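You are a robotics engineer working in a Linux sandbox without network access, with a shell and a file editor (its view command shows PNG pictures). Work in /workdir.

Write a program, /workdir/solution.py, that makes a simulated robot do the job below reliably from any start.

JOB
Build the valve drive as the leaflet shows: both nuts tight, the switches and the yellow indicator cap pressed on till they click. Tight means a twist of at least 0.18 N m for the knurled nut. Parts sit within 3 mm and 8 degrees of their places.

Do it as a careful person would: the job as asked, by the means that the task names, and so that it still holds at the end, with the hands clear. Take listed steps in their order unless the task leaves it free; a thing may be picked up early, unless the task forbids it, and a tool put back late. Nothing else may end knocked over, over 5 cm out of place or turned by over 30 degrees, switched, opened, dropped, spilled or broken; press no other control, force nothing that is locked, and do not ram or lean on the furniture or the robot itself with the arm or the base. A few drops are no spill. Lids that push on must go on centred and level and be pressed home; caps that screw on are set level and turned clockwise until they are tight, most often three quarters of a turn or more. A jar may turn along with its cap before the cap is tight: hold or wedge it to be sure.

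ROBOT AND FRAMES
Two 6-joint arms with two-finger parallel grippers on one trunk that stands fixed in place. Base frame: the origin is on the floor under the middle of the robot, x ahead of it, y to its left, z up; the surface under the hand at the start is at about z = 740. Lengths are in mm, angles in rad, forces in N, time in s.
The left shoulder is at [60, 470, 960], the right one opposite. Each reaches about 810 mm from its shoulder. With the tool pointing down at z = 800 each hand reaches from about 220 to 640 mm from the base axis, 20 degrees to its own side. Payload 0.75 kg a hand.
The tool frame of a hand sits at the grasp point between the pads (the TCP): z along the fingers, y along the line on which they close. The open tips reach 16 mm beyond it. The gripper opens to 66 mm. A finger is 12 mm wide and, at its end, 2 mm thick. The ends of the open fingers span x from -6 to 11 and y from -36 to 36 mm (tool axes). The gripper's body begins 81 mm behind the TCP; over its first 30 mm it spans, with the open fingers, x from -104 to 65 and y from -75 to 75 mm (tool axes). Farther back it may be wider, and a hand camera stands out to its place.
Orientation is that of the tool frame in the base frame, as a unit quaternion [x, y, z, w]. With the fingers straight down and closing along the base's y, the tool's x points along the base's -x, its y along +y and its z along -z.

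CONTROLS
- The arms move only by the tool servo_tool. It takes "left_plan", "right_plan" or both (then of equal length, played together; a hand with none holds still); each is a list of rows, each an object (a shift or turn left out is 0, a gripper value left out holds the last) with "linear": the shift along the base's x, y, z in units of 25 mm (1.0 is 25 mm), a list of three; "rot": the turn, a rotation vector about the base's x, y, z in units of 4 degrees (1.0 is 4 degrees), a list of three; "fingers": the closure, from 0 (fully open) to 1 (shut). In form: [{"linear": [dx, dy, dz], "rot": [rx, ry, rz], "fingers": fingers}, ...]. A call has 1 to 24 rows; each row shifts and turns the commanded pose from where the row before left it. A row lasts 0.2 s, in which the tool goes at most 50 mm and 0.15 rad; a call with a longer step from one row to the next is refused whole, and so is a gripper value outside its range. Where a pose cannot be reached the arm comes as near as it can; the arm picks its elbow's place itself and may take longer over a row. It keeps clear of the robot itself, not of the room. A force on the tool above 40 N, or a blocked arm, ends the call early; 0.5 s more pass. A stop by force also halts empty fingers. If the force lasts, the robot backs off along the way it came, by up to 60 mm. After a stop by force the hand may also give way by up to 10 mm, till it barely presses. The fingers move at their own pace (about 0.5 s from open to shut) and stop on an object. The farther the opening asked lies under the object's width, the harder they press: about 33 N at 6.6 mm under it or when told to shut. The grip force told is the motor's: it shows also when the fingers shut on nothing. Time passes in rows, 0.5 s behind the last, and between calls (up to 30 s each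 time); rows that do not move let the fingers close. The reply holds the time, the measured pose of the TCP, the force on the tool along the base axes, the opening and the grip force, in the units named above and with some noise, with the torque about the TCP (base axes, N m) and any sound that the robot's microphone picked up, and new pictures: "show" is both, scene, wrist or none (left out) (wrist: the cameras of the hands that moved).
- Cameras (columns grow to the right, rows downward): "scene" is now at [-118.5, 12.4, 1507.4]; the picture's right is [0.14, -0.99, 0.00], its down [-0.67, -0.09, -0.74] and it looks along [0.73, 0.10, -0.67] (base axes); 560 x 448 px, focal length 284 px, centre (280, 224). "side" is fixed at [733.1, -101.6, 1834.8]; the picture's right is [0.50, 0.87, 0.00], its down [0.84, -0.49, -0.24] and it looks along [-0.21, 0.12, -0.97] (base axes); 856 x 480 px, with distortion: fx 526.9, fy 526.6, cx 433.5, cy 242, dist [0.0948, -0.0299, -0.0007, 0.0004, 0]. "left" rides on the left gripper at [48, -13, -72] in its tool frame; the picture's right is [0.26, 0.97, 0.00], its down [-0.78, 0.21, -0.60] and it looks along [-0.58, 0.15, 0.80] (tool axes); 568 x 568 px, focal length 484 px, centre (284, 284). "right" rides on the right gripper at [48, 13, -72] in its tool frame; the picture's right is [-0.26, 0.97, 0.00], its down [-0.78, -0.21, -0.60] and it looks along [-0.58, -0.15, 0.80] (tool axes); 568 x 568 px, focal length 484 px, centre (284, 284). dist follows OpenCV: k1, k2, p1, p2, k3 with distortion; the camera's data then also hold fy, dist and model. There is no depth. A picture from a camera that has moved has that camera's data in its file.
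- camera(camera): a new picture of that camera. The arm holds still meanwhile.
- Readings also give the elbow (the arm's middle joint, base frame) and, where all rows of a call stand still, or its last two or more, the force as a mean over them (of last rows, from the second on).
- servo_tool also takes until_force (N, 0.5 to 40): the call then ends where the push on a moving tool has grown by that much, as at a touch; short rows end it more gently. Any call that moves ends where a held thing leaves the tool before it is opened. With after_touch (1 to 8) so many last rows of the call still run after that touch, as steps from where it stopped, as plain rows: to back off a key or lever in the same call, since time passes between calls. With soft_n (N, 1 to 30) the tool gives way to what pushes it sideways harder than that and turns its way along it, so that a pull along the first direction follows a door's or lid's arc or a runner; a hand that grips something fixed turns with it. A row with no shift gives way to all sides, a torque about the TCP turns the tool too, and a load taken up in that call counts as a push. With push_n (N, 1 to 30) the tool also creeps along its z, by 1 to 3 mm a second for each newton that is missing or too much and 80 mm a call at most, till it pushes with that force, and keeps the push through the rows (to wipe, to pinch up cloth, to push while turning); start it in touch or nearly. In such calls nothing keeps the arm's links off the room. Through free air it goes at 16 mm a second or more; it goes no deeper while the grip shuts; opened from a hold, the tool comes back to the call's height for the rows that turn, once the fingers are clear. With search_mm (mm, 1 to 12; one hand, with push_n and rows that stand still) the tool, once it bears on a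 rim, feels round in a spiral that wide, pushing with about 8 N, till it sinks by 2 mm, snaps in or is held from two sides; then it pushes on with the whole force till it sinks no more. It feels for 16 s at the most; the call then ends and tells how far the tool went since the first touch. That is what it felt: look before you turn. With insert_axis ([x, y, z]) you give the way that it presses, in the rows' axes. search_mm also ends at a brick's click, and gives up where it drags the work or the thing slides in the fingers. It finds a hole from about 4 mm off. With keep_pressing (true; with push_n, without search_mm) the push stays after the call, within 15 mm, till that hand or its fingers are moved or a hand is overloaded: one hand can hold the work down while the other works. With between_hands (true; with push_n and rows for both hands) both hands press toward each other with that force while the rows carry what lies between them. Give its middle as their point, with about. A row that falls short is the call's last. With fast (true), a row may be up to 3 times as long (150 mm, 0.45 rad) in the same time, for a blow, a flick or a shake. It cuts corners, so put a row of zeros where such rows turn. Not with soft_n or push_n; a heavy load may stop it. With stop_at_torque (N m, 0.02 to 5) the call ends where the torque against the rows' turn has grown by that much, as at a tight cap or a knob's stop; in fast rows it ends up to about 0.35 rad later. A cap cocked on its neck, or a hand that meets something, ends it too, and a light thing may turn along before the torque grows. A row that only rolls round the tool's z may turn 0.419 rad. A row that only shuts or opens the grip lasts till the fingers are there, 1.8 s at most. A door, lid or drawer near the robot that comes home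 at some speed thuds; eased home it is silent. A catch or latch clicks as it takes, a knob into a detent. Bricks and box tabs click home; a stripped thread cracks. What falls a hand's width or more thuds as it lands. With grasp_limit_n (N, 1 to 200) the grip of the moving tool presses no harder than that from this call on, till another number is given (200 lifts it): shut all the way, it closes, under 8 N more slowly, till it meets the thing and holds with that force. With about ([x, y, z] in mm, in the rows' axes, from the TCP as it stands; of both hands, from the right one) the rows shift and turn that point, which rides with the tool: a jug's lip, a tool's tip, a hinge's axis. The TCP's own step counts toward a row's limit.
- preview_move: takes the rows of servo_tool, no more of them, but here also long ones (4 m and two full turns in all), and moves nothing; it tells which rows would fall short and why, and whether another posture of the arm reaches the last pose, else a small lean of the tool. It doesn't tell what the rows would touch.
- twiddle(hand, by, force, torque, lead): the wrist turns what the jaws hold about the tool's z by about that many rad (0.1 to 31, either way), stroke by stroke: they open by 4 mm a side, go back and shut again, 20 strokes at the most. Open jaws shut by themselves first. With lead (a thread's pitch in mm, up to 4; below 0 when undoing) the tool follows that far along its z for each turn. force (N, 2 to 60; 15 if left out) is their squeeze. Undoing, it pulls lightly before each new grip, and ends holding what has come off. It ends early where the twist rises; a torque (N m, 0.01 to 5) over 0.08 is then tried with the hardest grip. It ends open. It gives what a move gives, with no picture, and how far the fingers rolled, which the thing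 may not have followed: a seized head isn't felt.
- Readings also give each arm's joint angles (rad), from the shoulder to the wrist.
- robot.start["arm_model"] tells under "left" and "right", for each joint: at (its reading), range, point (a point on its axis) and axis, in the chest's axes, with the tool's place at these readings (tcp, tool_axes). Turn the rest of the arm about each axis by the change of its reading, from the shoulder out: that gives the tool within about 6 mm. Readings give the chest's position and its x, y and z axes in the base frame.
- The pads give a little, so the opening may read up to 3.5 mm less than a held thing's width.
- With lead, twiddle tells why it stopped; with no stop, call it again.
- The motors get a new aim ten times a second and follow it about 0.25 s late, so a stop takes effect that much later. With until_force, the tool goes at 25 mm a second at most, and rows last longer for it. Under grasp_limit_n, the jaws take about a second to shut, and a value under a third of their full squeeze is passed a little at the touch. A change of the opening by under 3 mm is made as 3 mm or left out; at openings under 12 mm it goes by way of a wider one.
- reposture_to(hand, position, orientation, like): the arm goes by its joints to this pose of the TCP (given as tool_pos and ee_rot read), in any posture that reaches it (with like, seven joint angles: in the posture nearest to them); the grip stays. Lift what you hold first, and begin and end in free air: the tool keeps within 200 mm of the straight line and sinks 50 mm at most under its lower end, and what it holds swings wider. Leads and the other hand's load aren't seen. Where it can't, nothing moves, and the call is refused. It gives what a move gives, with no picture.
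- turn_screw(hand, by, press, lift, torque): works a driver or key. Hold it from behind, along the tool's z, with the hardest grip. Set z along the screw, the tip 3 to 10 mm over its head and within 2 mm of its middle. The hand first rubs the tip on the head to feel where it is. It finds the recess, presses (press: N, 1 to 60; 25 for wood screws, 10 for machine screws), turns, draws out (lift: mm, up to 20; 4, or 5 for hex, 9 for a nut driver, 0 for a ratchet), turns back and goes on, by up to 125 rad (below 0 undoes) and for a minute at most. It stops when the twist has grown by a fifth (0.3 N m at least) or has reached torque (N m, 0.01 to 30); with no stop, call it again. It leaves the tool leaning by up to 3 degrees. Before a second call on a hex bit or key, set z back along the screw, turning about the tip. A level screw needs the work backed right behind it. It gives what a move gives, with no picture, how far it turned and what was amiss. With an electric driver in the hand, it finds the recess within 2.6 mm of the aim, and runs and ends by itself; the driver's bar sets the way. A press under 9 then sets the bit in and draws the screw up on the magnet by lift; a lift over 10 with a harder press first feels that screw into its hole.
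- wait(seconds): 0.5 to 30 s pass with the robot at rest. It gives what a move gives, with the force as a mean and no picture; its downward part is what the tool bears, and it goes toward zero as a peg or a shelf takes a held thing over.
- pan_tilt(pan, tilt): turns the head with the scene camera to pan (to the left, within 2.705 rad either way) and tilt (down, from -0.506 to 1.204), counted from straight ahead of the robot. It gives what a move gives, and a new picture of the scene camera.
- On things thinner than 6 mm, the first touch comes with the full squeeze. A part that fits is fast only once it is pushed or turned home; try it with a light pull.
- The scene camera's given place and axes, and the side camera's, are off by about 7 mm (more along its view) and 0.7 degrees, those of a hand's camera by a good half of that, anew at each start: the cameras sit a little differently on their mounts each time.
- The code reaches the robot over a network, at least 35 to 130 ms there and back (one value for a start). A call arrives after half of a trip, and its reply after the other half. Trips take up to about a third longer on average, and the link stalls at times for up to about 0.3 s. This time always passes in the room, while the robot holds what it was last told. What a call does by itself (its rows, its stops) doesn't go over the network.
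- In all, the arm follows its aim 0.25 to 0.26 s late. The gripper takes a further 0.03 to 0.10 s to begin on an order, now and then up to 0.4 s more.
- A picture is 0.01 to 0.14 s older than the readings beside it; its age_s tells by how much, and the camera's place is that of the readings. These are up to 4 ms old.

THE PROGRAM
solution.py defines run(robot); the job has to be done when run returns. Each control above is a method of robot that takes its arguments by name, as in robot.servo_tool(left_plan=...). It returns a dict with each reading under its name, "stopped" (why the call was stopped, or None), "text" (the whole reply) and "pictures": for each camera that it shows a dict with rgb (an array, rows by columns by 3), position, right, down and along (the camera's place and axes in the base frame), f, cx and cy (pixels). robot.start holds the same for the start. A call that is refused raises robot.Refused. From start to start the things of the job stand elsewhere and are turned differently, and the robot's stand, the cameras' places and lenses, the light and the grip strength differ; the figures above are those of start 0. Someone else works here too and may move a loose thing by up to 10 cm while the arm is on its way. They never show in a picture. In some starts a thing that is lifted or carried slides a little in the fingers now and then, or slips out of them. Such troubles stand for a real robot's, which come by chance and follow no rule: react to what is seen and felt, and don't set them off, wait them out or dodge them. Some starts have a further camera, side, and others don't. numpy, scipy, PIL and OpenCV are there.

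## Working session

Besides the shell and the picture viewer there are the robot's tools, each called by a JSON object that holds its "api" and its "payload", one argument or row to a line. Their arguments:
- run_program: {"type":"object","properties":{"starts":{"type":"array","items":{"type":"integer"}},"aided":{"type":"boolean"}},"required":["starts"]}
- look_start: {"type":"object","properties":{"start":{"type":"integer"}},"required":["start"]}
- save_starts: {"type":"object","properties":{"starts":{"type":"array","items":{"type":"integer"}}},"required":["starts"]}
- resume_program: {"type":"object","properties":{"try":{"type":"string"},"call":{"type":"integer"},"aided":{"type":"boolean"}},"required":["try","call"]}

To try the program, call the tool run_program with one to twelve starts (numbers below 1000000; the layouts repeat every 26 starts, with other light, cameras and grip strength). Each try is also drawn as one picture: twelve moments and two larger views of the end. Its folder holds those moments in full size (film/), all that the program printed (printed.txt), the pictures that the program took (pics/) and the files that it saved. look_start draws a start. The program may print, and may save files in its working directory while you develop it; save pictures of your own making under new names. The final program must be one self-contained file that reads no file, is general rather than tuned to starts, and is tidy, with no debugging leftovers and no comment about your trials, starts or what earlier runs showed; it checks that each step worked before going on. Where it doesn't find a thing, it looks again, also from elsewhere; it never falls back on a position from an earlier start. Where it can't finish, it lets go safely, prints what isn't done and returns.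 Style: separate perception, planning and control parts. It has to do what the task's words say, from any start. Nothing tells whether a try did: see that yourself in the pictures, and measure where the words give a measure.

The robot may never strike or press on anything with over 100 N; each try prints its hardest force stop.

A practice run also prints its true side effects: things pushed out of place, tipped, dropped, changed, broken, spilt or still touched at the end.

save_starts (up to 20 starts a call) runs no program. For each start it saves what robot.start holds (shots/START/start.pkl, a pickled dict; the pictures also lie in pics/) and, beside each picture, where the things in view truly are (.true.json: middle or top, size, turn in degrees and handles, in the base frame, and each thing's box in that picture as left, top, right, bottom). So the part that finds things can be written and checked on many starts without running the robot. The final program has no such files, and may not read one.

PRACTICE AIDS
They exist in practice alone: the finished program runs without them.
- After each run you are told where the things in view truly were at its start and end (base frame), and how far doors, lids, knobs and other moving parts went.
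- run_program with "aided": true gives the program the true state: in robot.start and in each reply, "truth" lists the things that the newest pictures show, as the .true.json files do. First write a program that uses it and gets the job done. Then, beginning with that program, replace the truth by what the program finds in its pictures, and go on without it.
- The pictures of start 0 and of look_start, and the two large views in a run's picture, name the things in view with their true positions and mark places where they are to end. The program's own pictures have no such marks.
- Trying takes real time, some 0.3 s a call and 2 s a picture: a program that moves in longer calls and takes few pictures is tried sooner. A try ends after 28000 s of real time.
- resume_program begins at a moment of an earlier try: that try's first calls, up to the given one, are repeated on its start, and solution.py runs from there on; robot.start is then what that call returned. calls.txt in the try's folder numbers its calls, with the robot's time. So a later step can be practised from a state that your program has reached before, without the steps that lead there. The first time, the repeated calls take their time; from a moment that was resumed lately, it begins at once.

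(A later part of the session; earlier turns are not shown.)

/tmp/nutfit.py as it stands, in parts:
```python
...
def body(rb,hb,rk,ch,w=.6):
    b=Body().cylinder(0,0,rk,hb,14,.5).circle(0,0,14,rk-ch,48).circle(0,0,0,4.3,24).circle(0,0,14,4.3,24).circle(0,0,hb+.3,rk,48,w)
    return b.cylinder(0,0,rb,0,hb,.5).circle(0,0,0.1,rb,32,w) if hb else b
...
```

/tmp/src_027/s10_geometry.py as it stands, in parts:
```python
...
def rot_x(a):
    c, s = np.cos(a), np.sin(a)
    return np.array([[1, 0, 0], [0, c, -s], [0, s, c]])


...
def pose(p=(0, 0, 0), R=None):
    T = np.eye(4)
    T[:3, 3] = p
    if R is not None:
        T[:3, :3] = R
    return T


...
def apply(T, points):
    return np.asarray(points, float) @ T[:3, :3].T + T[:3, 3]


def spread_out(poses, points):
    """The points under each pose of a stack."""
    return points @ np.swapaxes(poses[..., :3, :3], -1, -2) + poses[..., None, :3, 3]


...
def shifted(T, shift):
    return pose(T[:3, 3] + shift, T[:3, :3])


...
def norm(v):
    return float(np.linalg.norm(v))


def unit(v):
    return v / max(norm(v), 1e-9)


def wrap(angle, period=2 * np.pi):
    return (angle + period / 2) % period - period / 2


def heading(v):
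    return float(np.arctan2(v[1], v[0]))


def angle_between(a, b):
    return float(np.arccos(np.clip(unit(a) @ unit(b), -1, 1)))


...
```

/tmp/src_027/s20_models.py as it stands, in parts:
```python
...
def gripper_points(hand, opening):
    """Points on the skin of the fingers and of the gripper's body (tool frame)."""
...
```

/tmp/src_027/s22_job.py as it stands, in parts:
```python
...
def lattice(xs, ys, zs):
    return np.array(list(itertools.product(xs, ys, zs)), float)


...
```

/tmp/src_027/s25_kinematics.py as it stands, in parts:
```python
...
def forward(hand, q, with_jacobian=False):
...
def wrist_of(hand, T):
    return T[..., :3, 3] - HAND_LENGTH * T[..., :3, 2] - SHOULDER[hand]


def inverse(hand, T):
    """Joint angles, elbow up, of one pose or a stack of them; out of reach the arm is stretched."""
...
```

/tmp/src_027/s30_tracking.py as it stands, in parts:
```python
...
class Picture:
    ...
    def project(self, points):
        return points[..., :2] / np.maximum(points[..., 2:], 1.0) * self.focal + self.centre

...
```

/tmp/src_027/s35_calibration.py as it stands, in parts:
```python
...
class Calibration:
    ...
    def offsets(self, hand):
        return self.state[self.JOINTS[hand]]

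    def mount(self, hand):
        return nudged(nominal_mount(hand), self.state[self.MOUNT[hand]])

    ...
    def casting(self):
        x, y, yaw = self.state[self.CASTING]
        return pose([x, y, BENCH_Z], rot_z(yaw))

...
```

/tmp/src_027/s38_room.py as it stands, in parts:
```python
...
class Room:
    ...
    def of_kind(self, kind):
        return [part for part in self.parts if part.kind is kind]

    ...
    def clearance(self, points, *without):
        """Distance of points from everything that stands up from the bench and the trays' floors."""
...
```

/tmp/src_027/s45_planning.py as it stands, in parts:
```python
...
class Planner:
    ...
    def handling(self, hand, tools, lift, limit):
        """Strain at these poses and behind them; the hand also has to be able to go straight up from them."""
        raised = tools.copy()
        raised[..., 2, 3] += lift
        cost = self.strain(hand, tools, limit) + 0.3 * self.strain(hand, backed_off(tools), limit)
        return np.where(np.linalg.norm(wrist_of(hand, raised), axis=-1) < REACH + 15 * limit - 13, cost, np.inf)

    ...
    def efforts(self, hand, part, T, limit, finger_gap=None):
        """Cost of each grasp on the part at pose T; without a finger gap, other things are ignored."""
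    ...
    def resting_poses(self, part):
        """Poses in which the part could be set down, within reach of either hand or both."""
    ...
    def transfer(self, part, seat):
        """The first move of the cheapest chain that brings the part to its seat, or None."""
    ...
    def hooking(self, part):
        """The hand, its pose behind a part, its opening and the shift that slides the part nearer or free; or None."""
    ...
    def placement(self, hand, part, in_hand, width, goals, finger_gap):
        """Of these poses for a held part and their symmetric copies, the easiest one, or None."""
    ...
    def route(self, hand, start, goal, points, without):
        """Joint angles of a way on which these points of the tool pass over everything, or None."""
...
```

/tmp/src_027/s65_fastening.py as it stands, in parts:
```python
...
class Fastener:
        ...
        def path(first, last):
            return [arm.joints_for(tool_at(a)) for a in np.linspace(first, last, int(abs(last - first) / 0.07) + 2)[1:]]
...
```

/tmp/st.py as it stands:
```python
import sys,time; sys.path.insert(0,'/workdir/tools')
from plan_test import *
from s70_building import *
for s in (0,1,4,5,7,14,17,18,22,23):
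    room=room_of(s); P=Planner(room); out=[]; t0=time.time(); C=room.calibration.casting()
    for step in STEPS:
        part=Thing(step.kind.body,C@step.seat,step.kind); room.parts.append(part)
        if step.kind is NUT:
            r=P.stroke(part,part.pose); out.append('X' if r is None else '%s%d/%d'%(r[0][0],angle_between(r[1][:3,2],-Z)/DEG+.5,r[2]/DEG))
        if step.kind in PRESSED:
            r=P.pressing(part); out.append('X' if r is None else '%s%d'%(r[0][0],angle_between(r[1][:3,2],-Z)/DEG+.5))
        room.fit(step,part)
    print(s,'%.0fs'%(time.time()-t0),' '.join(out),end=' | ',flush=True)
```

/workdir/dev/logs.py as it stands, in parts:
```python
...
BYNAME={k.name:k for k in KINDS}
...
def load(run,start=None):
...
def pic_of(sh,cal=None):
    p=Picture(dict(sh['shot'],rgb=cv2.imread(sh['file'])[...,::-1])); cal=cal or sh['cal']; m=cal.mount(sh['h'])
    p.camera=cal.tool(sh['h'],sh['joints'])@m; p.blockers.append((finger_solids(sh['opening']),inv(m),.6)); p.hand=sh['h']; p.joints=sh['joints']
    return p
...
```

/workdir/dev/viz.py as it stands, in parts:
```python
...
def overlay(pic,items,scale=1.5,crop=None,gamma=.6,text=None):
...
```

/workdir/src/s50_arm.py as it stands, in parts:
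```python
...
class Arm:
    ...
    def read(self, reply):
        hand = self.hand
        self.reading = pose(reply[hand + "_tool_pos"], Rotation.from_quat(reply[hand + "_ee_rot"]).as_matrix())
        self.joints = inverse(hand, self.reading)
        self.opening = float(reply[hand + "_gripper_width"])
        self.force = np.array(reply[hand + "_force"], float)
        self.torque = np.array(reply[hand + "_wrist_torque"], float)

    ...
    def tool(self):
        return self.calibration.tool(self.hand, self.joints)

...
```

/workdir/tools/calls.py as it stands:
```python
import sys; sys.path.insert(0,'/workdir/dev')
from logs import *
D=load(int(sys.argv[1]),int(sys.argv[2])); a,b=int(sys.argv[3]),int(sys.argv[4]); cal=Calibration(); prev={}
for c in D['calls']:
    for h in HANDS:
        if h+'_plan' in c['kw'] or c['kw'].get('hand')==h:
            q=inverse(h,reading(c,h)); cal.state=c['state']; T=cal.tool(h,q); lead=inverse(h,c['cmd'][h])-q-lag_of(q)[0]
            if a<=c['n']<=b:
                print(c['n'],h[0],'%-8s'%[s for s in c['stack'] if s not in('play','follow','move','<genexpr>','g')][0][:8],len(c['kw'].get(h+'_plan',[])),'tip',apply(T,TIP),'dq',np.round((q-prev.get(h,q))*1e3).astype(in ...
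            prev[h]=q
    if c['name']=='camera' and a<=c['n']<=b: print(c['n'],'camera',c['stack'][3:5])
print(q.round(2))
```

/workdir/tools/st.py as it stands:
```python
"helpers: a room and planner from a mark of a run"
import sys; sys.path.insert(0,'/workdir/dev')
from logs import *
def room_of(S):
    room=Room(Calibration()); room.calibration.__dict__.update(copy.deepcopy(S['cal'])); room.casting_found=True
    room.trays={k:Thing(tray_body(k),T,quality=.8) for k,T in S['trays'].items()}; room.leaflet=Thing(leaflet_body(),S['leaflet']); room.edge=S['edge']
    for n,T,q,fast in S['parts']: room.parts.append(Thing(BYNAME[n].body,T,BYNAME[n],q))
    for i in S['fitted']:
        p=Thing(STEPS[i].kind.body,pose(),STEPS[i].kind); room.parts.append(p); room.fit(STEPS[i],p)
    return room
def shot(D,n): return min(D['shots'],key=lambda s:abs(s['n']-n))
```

```bash
cd /workdir && python3 /tmp/nutfit.py "[(rb,hb,12.65,.3) for rb in (7,7.5,7.9) for hb in (3.7,4,4.3)]+[(7.5,4,rk,ch) for rk,ch in((12.5,.15),(12.8,.45),(13,.65),(12.8,.8),(12.65,.6),(13,.3))]"
```

```text
28
(7, 3.7, 12.65, 0.3) 0.712 0.56 [-1.  -0.   1.   0.  -0.4  0. ] [0.9 0.2 1.1 0.3 1.6 0.3]
(7, 4, 12.65, 0.3) 0.731 0.61 [-0.4 -0.   0.3  0.1 -0.1  0. ] [0.8 0.2 1.3 0.3 1.6 0.3]
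(7, 4.3, 12.65, 0.3) 0.728 0.64 [-0.2 -0.1 -0.3  0.   0.1 -0. ] [0.8 0.1 1.3 0.3 1.4 0.3]
(7.5, 3.7, 12.65, 0.3) 0.718 0.56 [-0.8 -0.   0.8  0.  -0.3  0. ] [0.8 0.2 1.2 0.3 1.6 0.3]
(7.5, 4, 12.65, 0.3) 0.75 0.61 [-0.6 -0.1  0.3  0.  -0.2  0. ] [0.8 0.2 1.2 0.3 1.5 0.3]
(7.5, 4.3, 12.65, 0.3) 0.752 0.64 [-0.4 -0.1 -0.2  0.  -0.   0. ] [0.8 0.1 1.2 0.3 1.4 0.3]
(7.9, 3.7, 12.65, 0.3) 0.737 0.56 [-1.1 -0.1  1.1  0.  -0.6  0. ] [0.9 0.2 1.2 0.3 1.6 0.3]
(7.9, 4, 12.65, 0.3) 0.756 0.61 [-0.9 -0.1  0.6  0.  -0.4  0. ] [0.9 0.2 1.2 0.3 1.6 0.3]
(7.9, 4.3, 12.65, 0.3) 0.747 0.64 [-0.8 -0.1  0.4  0.  -0.2  0. ] [0.9 0.1 1.2 0.3 1.5 0.3]
(7.5, 4, 12.5, 0.15) 0.755 0.63 [-0.4 -0.1  0.1  0.  -0.1  0. ] [0.8 0.1 1.2 0.3 1.5 0.3]
(7.5, 4, 12.8, 0.45) 0.735 0.57 [-0.7 -0.1  0.6 -0.  -0.3  0. ] [0.8 0.2 1.2 0.3 1.5 0.3]
(7.5, 4, 13, 0.65) 0.71 0.55 [-0.7 -0.1  0.7 -0.  -0.3  0. ] [0.8 0.2 1.2 0.3 1.3 0.3]
(7.5, 4, 12.8, 0.8) 0.695 0.58 [-0.2  0.  -0.3  0.1 -1.  -0. ] [0.9 0.1 1.1 0.3 1.4 0.3]
(7.5, 4, 12.65, 0.6) 0.715 0.51 [-0.3 -0.  -0.4  0.  -0.8  0. ] [0.9 0.1 1.2 0.3 1.5 0.3]
(7.5, 4, 13, 0.3) 0.691 0.58 [-1.2 -0.1  1.8 -0.   0.3  0. ] [0.8 0.3 1.5 0.4 1.4 0.3]
```

```bash
cd /workdir && cat > /tmp/a.py <<'E'
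import sys; sys.path.insert(0,'/workdir/tools')
from st import *
import cv2
best={}
for r in (26,27):
    for D in load(r):
        for i,sh in enumerate(D['shots'][:-1]):
            if sh['held'] and 'file' in sh and sh['stack'][1] in('pick',) and D['shots'][i+1]['held']==sh['held']:
                T=sh['cal'].tool(sh['h'],sh['joints']); best.setdefault(sh['held'],[]).append((angle_between(T[:3,2],-Z),sh,D['shots'][i+1]['in_hand']))
ims=[]
for k in ('green cam','orange cam','indicator cap','motor'):
    L=sorted(best[k],key=lambda x:-x[0])
    for lean,sh,ih in (L[0],L[2]):
        p=pic_of(sh); m=sh['cal'].mount(sh['h']); c=p.project(apply(inv(m)@ih,[0,0,6])).astype(int)
        box=(slice(max(c[1]-75,0),c[1]+75),slice(c[0]-95,c[0]+95))
        a=cv2.resize(cv2.imread(sh['file'])[box],(380,300),interpolation=cv2.INTER_CUBIC)
        o=overlay(p,[(BYNAME[k].body,inv(m)@ih,(0,0,255))],2.0); o=o[box[0].start*2:box[0].stop*2,box[1].start*2:box[1].stop*2]
        ims+= [a[::-1,::-1],cv2.resize(o,(380,300))[::-1,::-1]]
cv2.imwrite('/tmp/m.png',np.vstack([np.hstack(ims[i:i+4]) for i in range(0,16,4)]))
E
python3 /tmp/a.py
```

```text
(no output)
```

View /tmp/m.png

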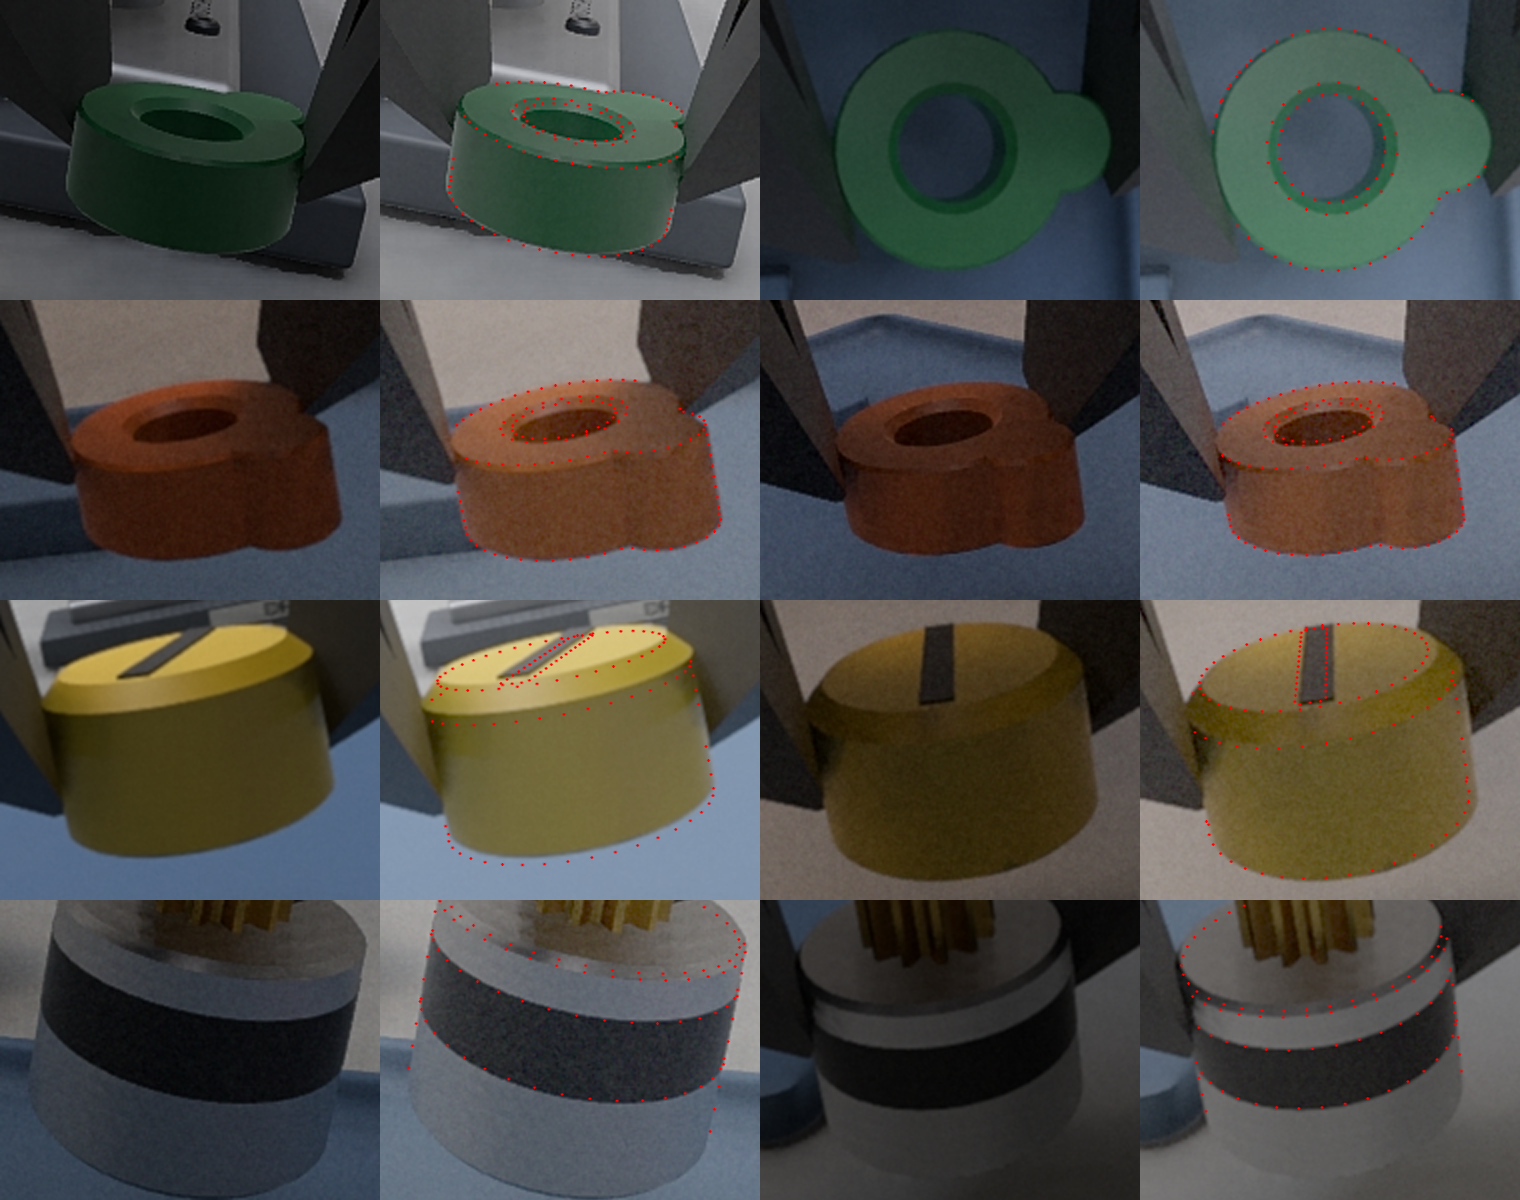

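```bash
cd /workdir && python3 tools/calls.py 27 81 609 614 | cut -c1-200; python3 tools/calls.py 27 97 684 689 | cut -c1-200; cat > /tmp/a.py <<'E'
import sys; sys.path.insert(0,'/workdir/tools')
from st import *
import re
for r in (26,27):
  for D in load(r):
    notes=open(D['dir']+'/notes.txt').read().split('\n'); step=None; out=[]; lean=0;w=0
    for l in notes:
        ws=l.split()
        if len(ws)>2 and ws[2]=='==': step=' '.join(ws[3:])
        if len(ws)>2 and ws[2]=='transfer': lean=float(ws[6])
        if len(ws)>2 and ws[2]=='closed': w=ws[4]
        if step and 'cam' in step and len(ws)>2 and ws[2]=='seen' and '[' in l: out.append('%s %d %s: %s'%(step[:1],lean,w[:2],re.findall(r'-?\d+\.\d*',l.split('[')[1])[-1]))
    fin=[s for s in D['shots'] if s['truth']]
    if fin and out:
        t=fin[-1]['truth']; c=[x for x in t if 'casting' in x['name']]
        print(r,D['start'],out,'|',[(x['name'][:9],round(wrap(x['yaw']-c[0]['yaw'],180))) for x in t if c and ('cam' in x['name'] or 'cap' in x['name']) ])
E
python3 /tmp/a.py
```

```text
609 r lower    3 tip [514.2  32.2 843.7] dq [  0   9   3 -10 -16   7] lead [-1 21  3  0 -5 -3] F [-2 -2  3] 21.8  
610 r lower    2 tip [514.   32.4 838. ] dq [  0   3  15  -5 -21   9] lead [-1 27 -2  0 -1 -4] F [1 2 4] 21.8  
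611 r grip     1 tip [512.6  30.7 832.7] dq [ 1  3 10 -3 -3  5] lead [ -2  24 -12   3   1  -9] F [3 3 3] 28.8  
612 r release  6 tip [497.5  21.4 870.2] dq [  11 -123  108    2   20    4] lead [ 4 -7 -9 -3 11  4] F [10 13 -3] 28.8  
613 r grip     1 tip [497.2  20.7 870. ] dq [ 0 -1  1  0  2 -1] lead [  4  -6 -10  -3   8   5] F [10 15 -2] 65.8  
614 camera ['check_on_casting', 'advance']
[-0.  -0.4  2.1 -0.1  1.4 -0. ]
684 l lower    2 tip [534.4  54.6 841.5] dq [  1   8  13  -8 -24   9] lead [-1 24 -1 -1  0  3] F [ 2 -3  3] 21.8  
685 l lower    4 tip [534.4  54.2 826.3] dq [  1  21  14  -9 -36  10] lead [-4 26  0 -1 -1  5] F [ 1 -3  5] 21.8  
686 l grip     1 tip [535.8  56.5 826. ] dq [-5 -1  2  3  0 -3] lead [ 1 27 -2 -4 -1  8] F [-5  4 -1] 28.8  
687 l release  6 tip [520.5  64.8 863.5] dq [   9 -111   75    4   39    0] lead [ 3 -8 -7  2  5 -5] F [10 -9 -3] 28.8  
688 l grip     1 tip [520.1  65.  863.4] dq [-1  1 -2  4  4 -3] lead [ 3 -8 -5 -2  1 -1] F [-3  3 -1] 65.8  
689 camera ['check_on_casting', 'advance']
[-0.  -0.4  2.1 -0.   1.4 -0.1]
26 27 ['g 20 23: -0.7', 'o 31 27: 0.8'] | [('switch ca', -1), ('switch ca', 1), ('indicator', 0)]
26 32 ['g 27 23: -0.3', 'o 19 27: 0.2'] | [('switch ca', -1), ('switch ca', -1), ('indicator', -2)]
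26 39 ['g 4 27: 0.6', 'o 4 27: 0.'] | [('switch ca', 1), ('switch ca', 0), ('indicator', 0)]
26 48 ['g 27 27: -1.1', 'o 28 27: -1.6'] | [('switch ca', -1), ('switch ca', -1), ('indicator', 1)]
26 49 ['g 2 27: -0.4', 'o 40 23: 0.7'] | [('switch ca', 0), ('switch ca', 2), ('indicator', 0)]
26 56 ['g 36 23: -4.6', 'o 44 23: -1.1'] | [('switch ca', -5), ('switch ca', -2), ('indicator', 0)]
26 57 ['g 28 27: -0.9', 'o 25 27: -0.'] | [('switch ca', -1), ('switch ca', 0), ('indicator', 1)]
26 69 ['g 32 27: -0.6', 'o 31 23: 0.3'] | [('switch ca', -2), ('switch ca', -1), ('indicator', 0)]
26 77 ['g 1 27: -0.2', 'o 0 27: -0.3'] | [('switch ca', 0), ('switch ca', 0), ('indicator', 0)]
27 102 ['g 0 27: 1.1', 'o 0 23: 0.'] | [('switch ca', 1), ('switch ca', 0), ('indicator', 0)]
27 81 ['g 27 23: 0.8', 'o 32 23: 17.2', 'o 32 23: 15.4', 'o 20 27: 1.1'] | [('switch ca', 3), ('switch ca', 2), ('indicator', 1)]
27 87 ['g 0 27: -0.', 'o 7 27: -1.3'] | [('switch ca', 0), ('switch ca', -1), ('indicator', -1)]
27 90 ['g 9 27: 0.1', 'o 7 27: -0.2'] | [('switch ca', 0), ('switch ca', 0), ('indicator', 1)]
27 93 ['g 20 23: -0.3', 'o 16 23: 0.2'] | [('switch ca', 0), ('switch ca', 0), ('indicator', 0)]
27 94 ['g 0 27: 2.2', 'o 35 23: -0.1'] | [('switch ca', 1), ('switch ca', -1), ('indicator', 0)]
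27 96 ['g 40 23: -1.', 'o 41 23: 0.2'] | [('switch ca', -1), ('switch ca', 1), ('indicator', 0)]
27 97 ['g 28 23: -17.5', 'g 28 23: -14.4', 'g 20 23: 0.1', 'o 15 23: 0.3'] | [('switch ca', 1), ('switch ca', 1), ('indicator', -1)]
27 98 ['g 27 23: 0.5', 'o 7 23: -0.4'] | [('switch ca', 1), ('switch ca', -1), ('indicator', 0)]
27 99 ['g 0 27: 1.2', 'o 0 27: 0.1'] | [('switch ca', 1), ('switch ca', 0), ('indicator', 0)]
```

```bash
cd /workdir && cat > /tmp/a.py <<'E'
import sys; sys.path.insert(0,'/workdir/tools')
from st import *
import json,glob
for l in range(26):
    seen={}
    for f in glob.glob('shots/%d/pics/*.true.json'%l):
        J=json.load(open(f)); J=J if isinstance(J,list) else J.get('things',J)
        for t in J:
            if t.get('tilt',0)>2: seen[t['name'],tuple(t['centre'])]=t
    print(l,[(k[0],t['tilt'],[int(x) for x in t['centre']]) for k,t in seen.items() if not(k[0]=='limit switch' and t['tilt']>85) and 'leaflet' not in k[0]])
E
python3 /tmp/a.py; python3 tools/shots.py 27 85 348,350,356 0.7 3
```

```text
0 [('top plate', 12, [609, -309, 760]), ('knurled nut', 6, [426, -144, 753])]
1 []
2 [('top plate', 5, [524, -161, 757])]
3 []
4 [('top plate', 5, [650, -417, 758]), ('knurled nut', 7, [472, -388, 753])]
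5 [('top plate', 12, [612, -197, 759])]
6 [('top plate', 6, [614, -422, 757])]
7 [('top plate', 12, [664, -296, 759]), ('knurled nut', 27, [450, -279, 750])]
8 [('top plate', 5, [631, -126, 756]), ('knurled nut', 7, [476, -42, 753])]
9 [('knurled nut', 25, [350, -98, 749])]
10 []
11 []
12 [('top plate', 12, [617, -129, 758]), ('knurled nut', 7, [423, -46, 753])]
13 [('top plate', 12, [555, -88, 761]), ('knurled nut', 28, [400, -174, 749])]
14 [('top plate', 12, [660, -170, 760])]
15 []
16 [('top plate', 5, [604, -246, 760]), ('knurled nut', 27, [399, -73, 749])]
17 [('knurled nut', 6, [424, -335, 753])]
18 [('top plate', 5, [619, -442, 756]), ('knurled nut', 4, [476, -262, 752])]
19 [('top plate', 5, [606, -286, 759])]
20 []
21 []
22 [('top plate', 5, [611, -351, 760])]
23 []
24 [('top plate', 5, [551, -491, 760]), ('knurled nut', 7, [502, -293, 753])]
25 [('top plate', 7, [634, -169, 756])]
```

View /tmp/m.png

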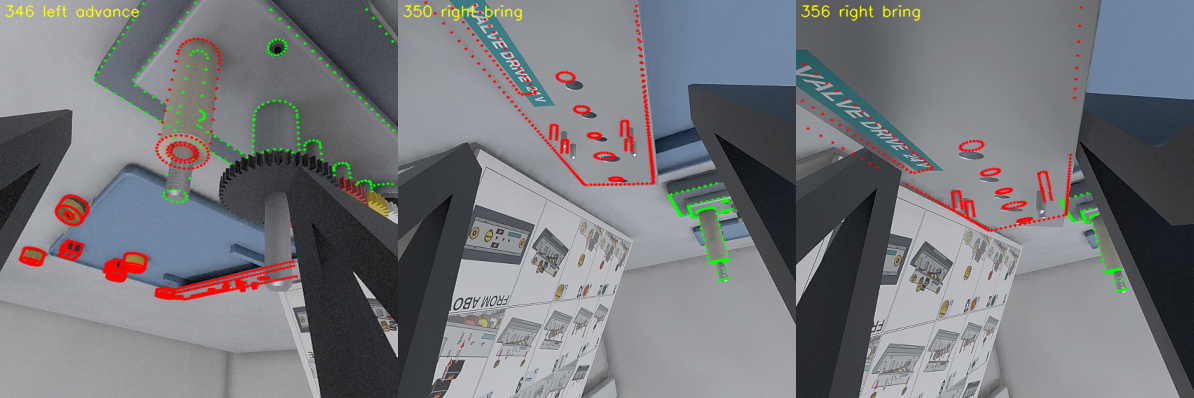

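```bash
cd /workdir && for r in runs/02[3-7]_start*; do s=${r##*start}; l=$((s%26)); case $l in 0|5|7|12|13|14|4|18|25|8|6) [ -f $r/notes.txt ] && { echo "## $r layout $l"; awk '/== top plate/{f=1} /== nut/{f=0} f' $r/notes.txt | grep "transfer\|closed\|SETBACK\|drag" -A1 | grep -v "^--\|look\|casting" | cut -c1-110 | head -12; };; esac; done; cat tools/plan_test.py | head -50
```

```text
## runs/023_start14 layout 14
185 234s transfer right False lean 45.26 [ 660.1 -178.1  759.5]
194 249s closed 51.10 52 [ 1.3 -0.6  1.  -0.2 -0.1 -0.3]
196 250s in hand 0.79 [-0.5  0.1  1.4 -0.2 -0.  -0.8] 51.10
204 262s transfer left False lean 27.91 [501.1  -4.1 745.5]
214 280s closed 51.60 52 [0.1 0.7 0.7 0.  0.5 0.5]
216 282s in hand 0.53 [ 1.5  0.1 -0.4  0.2  1.3  0.4] 51.60
224 297s transfer left True lean 20.00 [488.4 298.4 756.7]
229 304s closed 51.60 52 [ 1.4  0.2  0.5 -0.1 -0.2  0. ]
231 306s in hand 0.72 [ 0.2 -0.   0.  -0.8  0.3  0.2] 51.60
## runs/023_start18 layout 18
204 278s transfer right True lean 35.19 [ 618.5 -436.2  756.8]
213 293s SETBACK the fingers did not get round the top plate
213 293s transfer right True lean 35.01 [ 618.6 -442.4  755.2]
220 300s SETBACK the fingers did not get round the top plate
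220 300s transfer right False lean 1.70 [ 618.5 -442.3  755.1]
226 308s closed 51.20 52 [ 0.3 -0.2 -1.3  0.1 -0.2  0.1]
228 310s in hand 0.64 [ 0.2 -0.2 -0.1 -0.1  0.2  0.2] 51.20
235 320s transfer right True lean 40.31 [ 545.7 -161.6  756.3]
242 329s SETBACK the fingers did not get round the top plate
242 329s transfer right True lean 38.04 [ 543.4 -161.1  750.8]
249 337s SETBACK the fingers did not get round the top plate
249 337s transfer right True lean 41.77 [ 543.5 -161.2  750.9]
## runs/023_start4 layout 4
205 290s transfer right False lean 16.88 [ 655.1 -409.4  757.9]
213 305s closed 51.60 52 [ 0.3 -0.4 -0.3  0.5  0.2 -0. ]
215 307s in hand 0.61 [ 0.5 -0.2  1.  -0.6  0.   0.1] 51.60
222 318s transfer right True lean 32.25 [ 505.3 -161.6  756.3]
229 327s SETBACK the fingers did not get round the top plate
229 327s transfer right True lean 32.32 [ 505.7 -160.5  752.5]
237 339s SETBACK the fingers did not get round the top plate
237 339s transfer right True lean 35.85 [ 506.4 -160.   753.2]
244 346s SETBACK the fingers did not get round the top plate
244 346s transfer right True lean 39.43 [ 506.1 -159.8  753. ]
252 359s SETBACK the fingers did not get round the top plate
252 359s transfer right True lean 35.33 [ 507.1 -159.   752.2]
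## runs/023_start5 layout 5
190 262s SETBACK no hand can bring the top plate to its seat
194 272s SETBACK no hand can bring the top plate to its seat
196 273s SETBACK no hand can bring the top plate to its seat
198 275s SETBACK no hand can bring the top plate to its seat
200 277s SETBACK no hand can bring the top plate to its seat
202 279s SETBACK no hand can bring the top plate to its seat
204 280s SETBACK no hand can bring the top plate to its seat
206 282s SETBACK no hand can bring the top plate to its seat
208 284s SETBACK no hand can bring the top plate to its seat
210 286s SETBACK no hand can bring the top plate to its seat
212 288s SETBACK no hand can bring the top plate to its seat
214 290s SETBACK no hand can bring the top plate to its seat
## runs/024_start0 layout 0
## runs/024_start14 layout 14
## runs/024_start18 layout 18
## runs/024_start4 layout 4
## runs/024_start5 layout 5
## runs/025_start0 layout 0
## runs/025_start30 layout 4
196 265s transfer right False lean 16.87 [ 656.3 -408.   757.7]
203 281s closed 51.30 52 [ 0.8 -1.3 -0.3  0.1 -0.2 -0.3]
205 282s in hand 0.63 [-0.2 -0.1 -0.1 -0.9 -0.  -0.4] 51.30
215 298s SETBACK no hand can bring the top plate to its seat
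217 304s transfer right True lean 32.29 [ 402.9 -147.1  745.7]
224 317s closed 51.30 52 [ 1.7  0.9  1.1  0.2 -0.4  0.1]
226 318s in hand 0.76 [-0.3 -0.3 -0.2  0.3  0.3 -0.4] 51.30
## runs/025_start31 layout 5
183 260s transfer right False lean 33.69 [ 612.2 -193.2  760.2]
191 278s closed 51.30 52 [-0.4 -0.7 -0.1  0.2  0.5  0.1]
193 280s in hand 0.72 [-0.  -0.3  0.3  0.5 -0.2 -0.2] 51.30
201 292s SETBACK no hand can bring the top plate to its seat
205 305s transfer left True lean 15.99 [356.9 152.  746.4]
210 317s closed 51.30 52 [ 0.1 -0.1 -0.1 -0.1 -0.2  0.1]
212 319s in hand 0.70 [-0.4 -0.  -0.1 -0.6  0.1  0.1] 51.30
## runs/025_start34 layout 8
200 266s transfer right False lean 30.84 [ 640.7 -128.5  755.9]
209 283s closed 51.40 52 [ 0.1  0.5 -0.3  0.4 -0.6  0.2]
211 285s in hand 0.74 [ 0.2 -0.4  0.3  0.2  0.  -0.1] 51.40
223 301s SETBACK no hand can bring the top plate to its seat
227 313s SETBACK no hand can bring the top plate to its seat
229 318s SETBACK no hand can bring the top plate to its seat
231 323s SETBACK no hand can bring the top plate to its seat
233 328s SETBACK no hand can bring the top plate to its seat
233 328s Traceback (most recent call last):
## runs/025_start40 layout 14
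184 249s transfer right False lean 45.20 [ 660.8 -178.5  759.2]
192 268s closed 51.30 52 [ 0.5 -0.8 -0.4 -0.  -0.4 -0.1]
194 270s in hand 0.81 [-0.5  0.1  0.8 -0.2 -0.1 -0.5] 51.30
203 282s SETBACK no hand can bring the top plate to its seat
205 289s transfer left True lean 20.00 [396.3  -5.3 746.5]
214 307s closed 51.40 52 [ 1.1 -1.2  1.  -0.4 -0.7 -0.6]
216 309s in hand 0.68 [ 0.4  0.1 -1.8  0.5  0.1 -0.8] 51.40
## runs/025_start44 layout 18
## runs/025_start51 layout 25
176 258s drag right 32.00 [-36.  -17.5  -0. ]
186 275s drag right 32.00 [-36.4 -16.5  -0. ]
196 293s drag right 32.00 [-34.1 -20.9  -0. ]
204 307s drag right 26.00 [-26.6  -8.7  -0. ]
212 320s drag right 20.00 [-15.6  -3.7  -0. ]
217 327s SETBACK no hand can bring the top plate to its seat
219 332s SETBACK no hand can bring the top plate to its seat
221 336s SETBACK no hand can bring the top plate to its seat
223 341s SETBACK no hand can bring the top plate to its seat
225 346s SETBACK no hand can bring the top plate to its seat
225 346s Traceback (most recent call last):
## runs/025_start7 layout 7
## runs/026_start32 layout 6
288 422s transfer right False lean 25.73 [ 617.6 -430.   755.9]
296 437s closed 51.10 52 [ 1.1 -0.5 -0.1  0.1 -0.2 -0.5]
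298 439s in hand 0.67 [ 0.4 -0.1  0.3 -0.   0.1 -0.2] 51.10
307 451s transfer left True lean 36.44 [432.7 -63.  745.4]
316 468s closed 51.10 52 [ 0.7 -0.5  0.5 -0.2 -0.1  0.1]
318 470s in hand 0.74 [-0.2  0.2 -0.9  0.2 -0.1 -0.1] 51.10
## runs/026_start39 layout 13
184 264s transfer right False lean 28.35 [558.6 -92.8 760.4]
191 279s closed 51.50 52 [ 0.1  0.1  0.7  0.1 -0.1 -0.4]
193 281s in hand 0.70 [ 0.3 -0.3  0.4 -0.6 -0.1  0.2] 51.50
201 293s transfer left True lean 15.70 [454.8  17.3 752.6]
209 308s closed 51.50 52 [ 0.   0.4  0.2 -0.1  0.   0.2]
211 310s in hand 0.72 [ 0.6  0.2 -0.7  0.4  0.2 -0.1] 51.50
## runs/026_start56 layout 4
254 348s transfer right False lean 17.01 [ 655.1 -408.2  758.3]
262 364s closed 51.20 52 [-0.5 -0.4 -0.5 -0.1 -0.3 -0.2]
264 366s in hand 0.57 [-0.1 -0.2 -0.1 -0.2  0.1 -0.1] 51.40
274 382s transfer right True lean 32.19 [ 395.9 -117.5  745.2]
281 392s closed 51.20 52 [-0.4 -0.   0.9 -0.3  0.4  0.5]
283 394s in hand 0.72 [ 0.5 -0.5 -1.   0.5 -0.1  0.2] 51.20
296 413s SETBACK the top plate cannot be put on as it is held
299 419s in hand 0.68 [ 0.1 -0.  -0.2 -0.6 -0.   0. ] 51.40
308 430s transfer right True lean 32.16 [ 396.6 -302.   745.1]
315 441s closed 51.20 52 [ 1.5 -1.5  0.6  0.  -0.7 -0.2]
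317 442s in hand 0.71 [ 0.5 -0.4 -1.3 -0.2 -0.1  0.1] 51.20
## runs/026_start57 layout 5
232 305s transfer right False lean 34.03 [ 610.9 -192.   760.4]
240 321s closed 51.30 52 [ 2.1  0.2  1.1 -0.1 -0.4 -0. ]
242 323s in hand 0.72 [ 0.6 -0.3  0.1 -0.   0.2  0.2] 51.30
251 335s transfer left True lean 12.08 [352.3 151.9 744.9]
258 350s closed 51.30 52 [-0.   0.4  0.8 -0.2 -0.   0.2]
260 352s in hand 0.60 [-0.1  0.  -0.2 -0.3  0.2  0.2] 51.30
## runs/026_start60 layout 8
211 288s transfer right False lean 30.84 [ 640.  -128.1  755.3]
220 304s closed 51.40 52 [-0.7 -1.2 -1.8 -0.3  0.3 -0.1]
222 305s in hand 0.71 [-0.7 -0.3  0.6 -0.4 -0.4  0.2] 51.40
230 316s transfer left True lean 3.67 [363.2 -17.7 744.3]
238 332s closed 51.40 52 [ 0.6 -0.6  0.4  0.  -0.2 -0.1]
240 334s in hand 0.69 [ 0.6 -0.  -0.1 -0.1 -0.  -0.2] 51.40
## runs/026_start70 layout 18
## runs/026_start77 layout 25
186 257s drag right 32.00 [-23.8 -14.7  -0. ]
190 262s SETBACK the fingers did not get behind the top plate
195 274s drag right 32.00 [-13.9  -7.9  -0. ]
199 278s SETBACK the fingers did not get behind the top plate
204 290s drag right 32.00 [-24.5 -13.5  -0. ]
208 294s SETBACK the fingers did not get behind the top plate
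213 308s drag right 32.00 [-35.8 -17.9  -0. ]
222 326s drag right 32.00 [-27.4 -29.1  -0. ]
228 336s transfer right False lean 39.60 [ 635.6 -157.1  756.7]
235 346s closed 51.70 52 [-0.1 -1.4 -1.2 -0.3  0.2 -0.1]
237 347s in hand 0.67 [ 0.1 -0.2  0.4 -0.5 -0.3 -0. ] 51.70
245 356s transfer left True lean 30.00 [456.6 -63.1 756. ]
## runs/027_start85 layout 7
346 483s transfer right False lean 37.76 [ 671.9 -294.4  759.1]
354 501s closed 50.30 52 [-1.4 -0.6 -0.5  0.4  1.2 -0.1]
356 503s in hand 0.73 [-1.8  0.3 -1.5 -8.7  0.4  8.8] 50.30
356 503s SETBACK no free way for the right hand
359 514s in hand 0.76 [ 0.3  0.   0.  -0.8  0.6  0.4] 50.30
361 517s SETBACK the top plate did not come down to the bench
363 521s SETBACK no free way for the right hand
365 528s SETBACK the top plate slipped out of the fingers
490 714s SETBACK the top plate was not found
## runs/027_start90 layout 12
177 238s transfer right False lean 42.13 [ 615.4 -132.4  759. ]
186 256s closed 51.70 52 [-0.4 -0.1 -1.7  0.3  0.5  0.1]
188 258s in hand 0.77 [-0.1 -0.3  0.4  0.2  0.2 -0.3] 51.70
197 270s transfer left True lean 0.33 [401.6  21.6 744.3]
206 288s closed 51.40 52 [-0.7  0.7  0.2  0.7  0.4  0.2]
208 289s in hand 0.67 [-0.1  0.1 -0.4 -0.2 -0.7  0.1] 51.40
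## runs/027_start96 layout 18
197 280s transfer right True lean 35.26 [ 618.7 -436.2  756.5]
206 298s closed 51.80 52 [-0.7  0.4 -0.5 -0.7 -0.1 -0.1]
208 300s in hand 0.70 [-0.1 -0.3  0.2  0.3  0.3 -0.2] 51.80
import sys,time; sys.path.insert(0,'/workdir/src'); sys.path.insert(0,'/workdir/tools')
from s45_planning import *
import json,glob
def things(s):
    th={}
    for f in glob.glob(f'/workdir/shots/{s}/pics/*.true.json'):
        for t in json.load(open(f))['things']: th[(t['name'],tuple(t['centre']))]=t
    return list(th.values())
NAMES={'drive motor':MOTOR,'small gear':GEARS[0],'medium gear':GEARS[1],'large gear':GEARS[2],'output wheel':WHEEL,'top plate':TOP_PLATE,'spacer sleeve':SLEEVE,'knurled nut':NUT,'limit switch':SWITCH,'indicator cap':CAP}
def room_of(s):
    import pickle,os
    f='/tmp/room%d.pkl'%s
    if os.path.exists(f):
        D=pickle.load(open(f,'rb')); room=Room(Calibration()); room.calibration.set_casting(D[0]); room.casting_found=True; by={k.name:k for k in KINDS}
        room.trays={k:Thing(tray_body(k),T) for k,T in D[1].items()}; room.leaflet=Thing(leaflet_body(),D[2]); room.parts=[Thing(by[n].body,T,by[n]) for n,T in D[3]]
        pic=Picture(pickle.load(open(f'/workdir/shots/{s}/start.pkl','rb'))['pictures']['scene']); align_overview(pic,D[0]); room.edge=bench_edge_in_overview(pic,min(T[0,3] for T in D[1].values())-120); return room
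    room=room_of0(s); pickle.dump((room.calibration.casting(),{k:t.pose for k,t in room.trays.items()},room.leaflet.pose,[(p.kind.name,p.pose) for p in room.parts]),open(f,'wb')); return room
def room_of0(s):
    cal=Calibration(); room=Room(cal); cams=list(CAMS); rng=np.random.default_rng(s)
    for t in things(s):
        if 'casting' in t['name']: cal.set_casting(pose(t['centre'],rot_z(t['yaw']*DEG))); room.casting_found=True; continue
        k=NAMES.get(t['name']) or cams.pop(); R=rot_z(t['yaw']*DEG)
        if k is SWITCH and t['tilt']>45: R=R@rot_x(np.pi/2)
        room.parts.append(Thing(k.body,pose(np.array(t['centre'])-R[:,2]*t['size'][2]/2,R),k))
    c=cal.casting()[:3,3]
    for side in HANDS: room.trays[side]=Thing(tray_body(side),pose([c[0],c[1]-SIDE[side]*280,740]))
    import pickle
    st=pickle.load(open(f'/workdir/shots/{s}/start.pkl','rb')); pic=Picture(st['pictures']['scene']); tr=trays_in_overview(pic)
    seen=sweep(pic,casting_body(),c,(54,54),3,[heading(cal.casting()[:3,0])],2,1); drift=c-seen[0][:3,3]
    for side,T in tr.items(): room.trays[side].pose=shifted(T,drift)
    if not tr: print('no trays')
    for side,tray in room.trays.items():   # nudge the trays so that they agree with the parts
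        def bad(T):
            tray.pose=T; b=0
            for p in room.parts:
                pts=apply(p.pose,p.corners if p.kind is not TOP_PLATE else lattice(range(-110,111,4),(-26,0,26),[0])); 
                if p.kind is WHEEL: b+=.2*norm(apply(inv(T),p.middle)[:2]-[67,-79])*(side=='left'); continue
                b+=max((room.ground(pts)-pts[:,2]).max()-1.2,0)+max((pts[:,2]-room.ground(pts)).min()-1.5,0)
            return b
        T0=tray.pose; tray.pose=min((nudged(T0,np.r_[x,y,0,0,0,a*DEG]) for x in range(-12,13,4) for y in range(-12,13,4) for a in (-2,0,2)),key=lambda T:bad(T)+.02*norm(gap(T,T0)[:3]))
    room.leaflet=Thing(leaflet_body(),pose([max(c[0]+190,room.trays['right'].pose[0,3]+190),c[1]+30,740]))
    return room
if __name__=='__main__':
  for s in map(int,sys.argv[1:] or range(26)):
    room=room_of(s); P=Planner(room); out=[]; t0=time.time()
    for step in STEPS:
        L=room.of_kind(step.kind)
        if not L: out.append('?'); continue
        part=L[0]; seat=room.calibration.casting()@step.rest; o=''
        for k in range(4):
```

```bash
cd /workdir && cat > /tmp/a.py <<'E'
import sys; sys.path.insert(0,'/workdir/tools')
from st import *
D=load(27,85); room=room_of(D['marks'][346]); P=Planner(room); part=room.of_kind(TOP_PLATE)[0]
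print(part.pose.round(2)); print('tray',room.trays['right'].pose[:3,3],heading(room.trays['right'].pose[:3,0])/DEG,'in tray',apply(inv(room.trays['right'].pose),apply(part.pose,lattice((-110,110),(-26,26),[0]))).round())
G=grasps_of(TOP_PLATE,False)
for sl in (0,2,3.5,5,-2,-3.5,-5,-8,-11.4):
    T=part.pose@pose(R=rot_x(sl*DEG)); out=[]
    for lim in(1,1.13):
        out+=[np.isfinite(P.efforts('right',part,T,lim)).sum(),np.isfinite(P.efforts('right',part,T,lim,PICK_GAP)).sum()]
    tools=T@G.poses[:,0]; h=P.handling('right',tools,28,1.0); h2=P.handling('right',tools,28,1.13)
    tips=(spread_out(tools,TIP+np.array([-5*X,5*X]))[...,2].min(-1)-np.abs(tools[...,2,1])*(26+PICK_GAP))
    print(sl,out,'handling',np.isfinite(h).sum(),np.isfinite(h2).sum(),'tips',tips[np.isfinite(h2)].round(1).max() if np.isfinite(h2).any() else None, 'min reach',np.linalg.norm(wrist_of('right',tools),axis=-1).min().round())
print(P.hooking(part))
E
python3 /tmp/a.py
```

```text
[[   0.2   -1.     0.2  670.6]
 [   1.     0.2    0.  -294.4]
 [  -0.     0.2    1.   753.2]
 [   0.     0.     0.     1. ]]
tray [ 574.3 -300.3  740. ] 0.23225628842556095 in tray [[ 101. -107.   12.]
 [  51.  -98.   23.]
 [ 142.  109.    4.]
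 [  92.  118.   14.]]
0 [np.int64(0), np.int64(0), np.int64(0), np.int64(0)] handling 0 0 tips None min reach 605.0
2 [np.int64(0), np.int64(0), np.int64(0), np.int64(0)] handling 0 0 tips None min reach 610.0
3.5 [np.int64(0), np.int64(0), np.int64(0), np.int64(0)] handling 0 0 tips None min reach 613.0
5 [np.int64(0), np.int64(0), np.int64(0), np.int64(0)] handling 0 0 tips None min reach 616.0
-2 [np.int64(0), np.int64(0), np.int64(0), np.int64(0)] handling 0 0 tips None min reach 601.0
-3.5 [np.int64(0), np.int64(0), np.int64(0), np.int64(0)] handling 0 0 tips None min reach 598.0
-5 [np.int64(0), np.int64(0), np.int64(0), np.int64(0)] handling 0 0 tips None min reach 594.0
-8 [np.int64(0), np.int64(0), np.int64(0), np.int64(0)] handling 0 0 tips None min reach 588.0
-11.4 [np.int64(21), np.int64(21), np.int64(31), np.int64(31)] handling 21 31 tips 755.5 min reach 580.0
('right', array([[  -1. ,    0.2,    0.2,  635. ],
       [   0.2,    1. ,   -0. , -287.6],
       [  -0.2,    0. ,   -1. ,  764.3],
       [   0. ,    0. ,    0. ,    1. ]]), 50, array([15.7, -2.9, -0. ]))
```

```bash
cd /workdir && cat > /tmp/a.py <<'E'
import sys; sys.path.insert(0,'/workdir/tools')
from st import *
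import types
D=load(27,85); S=D['marks'][356]; room=room_of(S); P=Planner(room); part=room.of_kind(TOP_PLATE)[0]; a=S['arms']['right']
room0=room_of(D['marks'][346]); tr=Planner(room0).transfer(room0.of_kind(TOP_PLATE)[0],room0.calibration.casting()@STEPS[7].rest); print(tr.goal.round(1))
ih=a['in_hand']; goal=P.placement('right',part,ih,52,[tr.goal],PICK_GAP); print(goal)
goal=P.placement('right',part,ih,52,P.resting_poses(part),PICK_GAP) if goal is None else goal; print(goal.round(1))
tool=shifted(goal@inv(ih),22*Z); off=room.calibration.offsets('right'); start=inverse('right',part.pose@inv(ih))-off; q=inverse('right',tool)-off
pts=np.vstack(list(gripper_points('right',50))+[apply(ih,np.vstack([part.corners,part.body.points[::3]]))])
print(start,q,P.route('right',start,q,pts,part))
hand='right'
def lc(a,b):
    count = int(np.abs(b - a).max() / 0.03) + 2
    skin = spread_out(np.array([forward(hand, q + off) for q in np.linspace(a, b, count)]), pts)
    return np.c_[room.clearance(skin, part).min(1), (skin[..., 2] - BENCH_Z - TRAY_FLOOR).min(1)]
def raised(q, height):
    T = forward(hand, q + off); wrist = wrist_of(hand, T); lift = (height - apply(T, TIP)[2]) / norm(wrist[:2])
    return inverse(hand, shifted(T, rot(unit(np.cross(wrist, Z)) * lift) @ wrist - wrist)) - off
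top = max(apply(forward(hand, x + off), TIP)[2] for x in (start, q))
for lift in (0,40,95,170):
    c=lc(raised(start,top+lift),raised(q,top+lift)); print(lift,c[::len(c)//12].T.round())
E
python3 /tmp/a.py
```

```text
[[   0.7    0.7    0.   523.7]
 [  -0.7    0.7   -0.  -237.7]
 [  -0.    -0.     1.   748. ]
 [   0.     0.     0.     1. ]]
None
[[  0.9  -0.5   0.  439.7]
 [  0.5   0.9   0.   84.3]
 [  0.    0.    1.  740. ]
 [  0.    0.    0.    1. ]]
[ 0.   1.2  0.7  0.7  1.3 -1.6] [ 1.1  1.   1.1 -0.9  0.8  1.1] None
0 [[ 21.   3.  -3.  -3.  -3.  -1.  -0.  -7.  -7.  -7.  -9.  -1.  23.]
 [ 22. -11. -39. -60. -75. -82. -81. -73. -62. -47. -26.  -3.  14.]]
40 [[ 30.  26.   6.  -7.  -6.  -6.  -7.  -7.  -6.  -3.  -1.  30.  30.]
 [ 62.  29.   2. -19. -33. -38. -36. -27. -15.   3.  25.  49.  60.]]
95 [[ 30.  30.  30.  24.   4.  -5.   0.   2.   3.   2.   7.  26.  30.  30.]
 [117.  89.  64.  45.  31.  23.  21.  25.  34.  46.  62.  81. 103. 113.]]
170 [[ 30.  30.  30.  30.  28.  18.  21.  29.  30.  30.  30.  30.  30.]
 [191. 162. 138. 119. 107. 101. 101. 108. 120. 136. 155. 177. 189.]]
```

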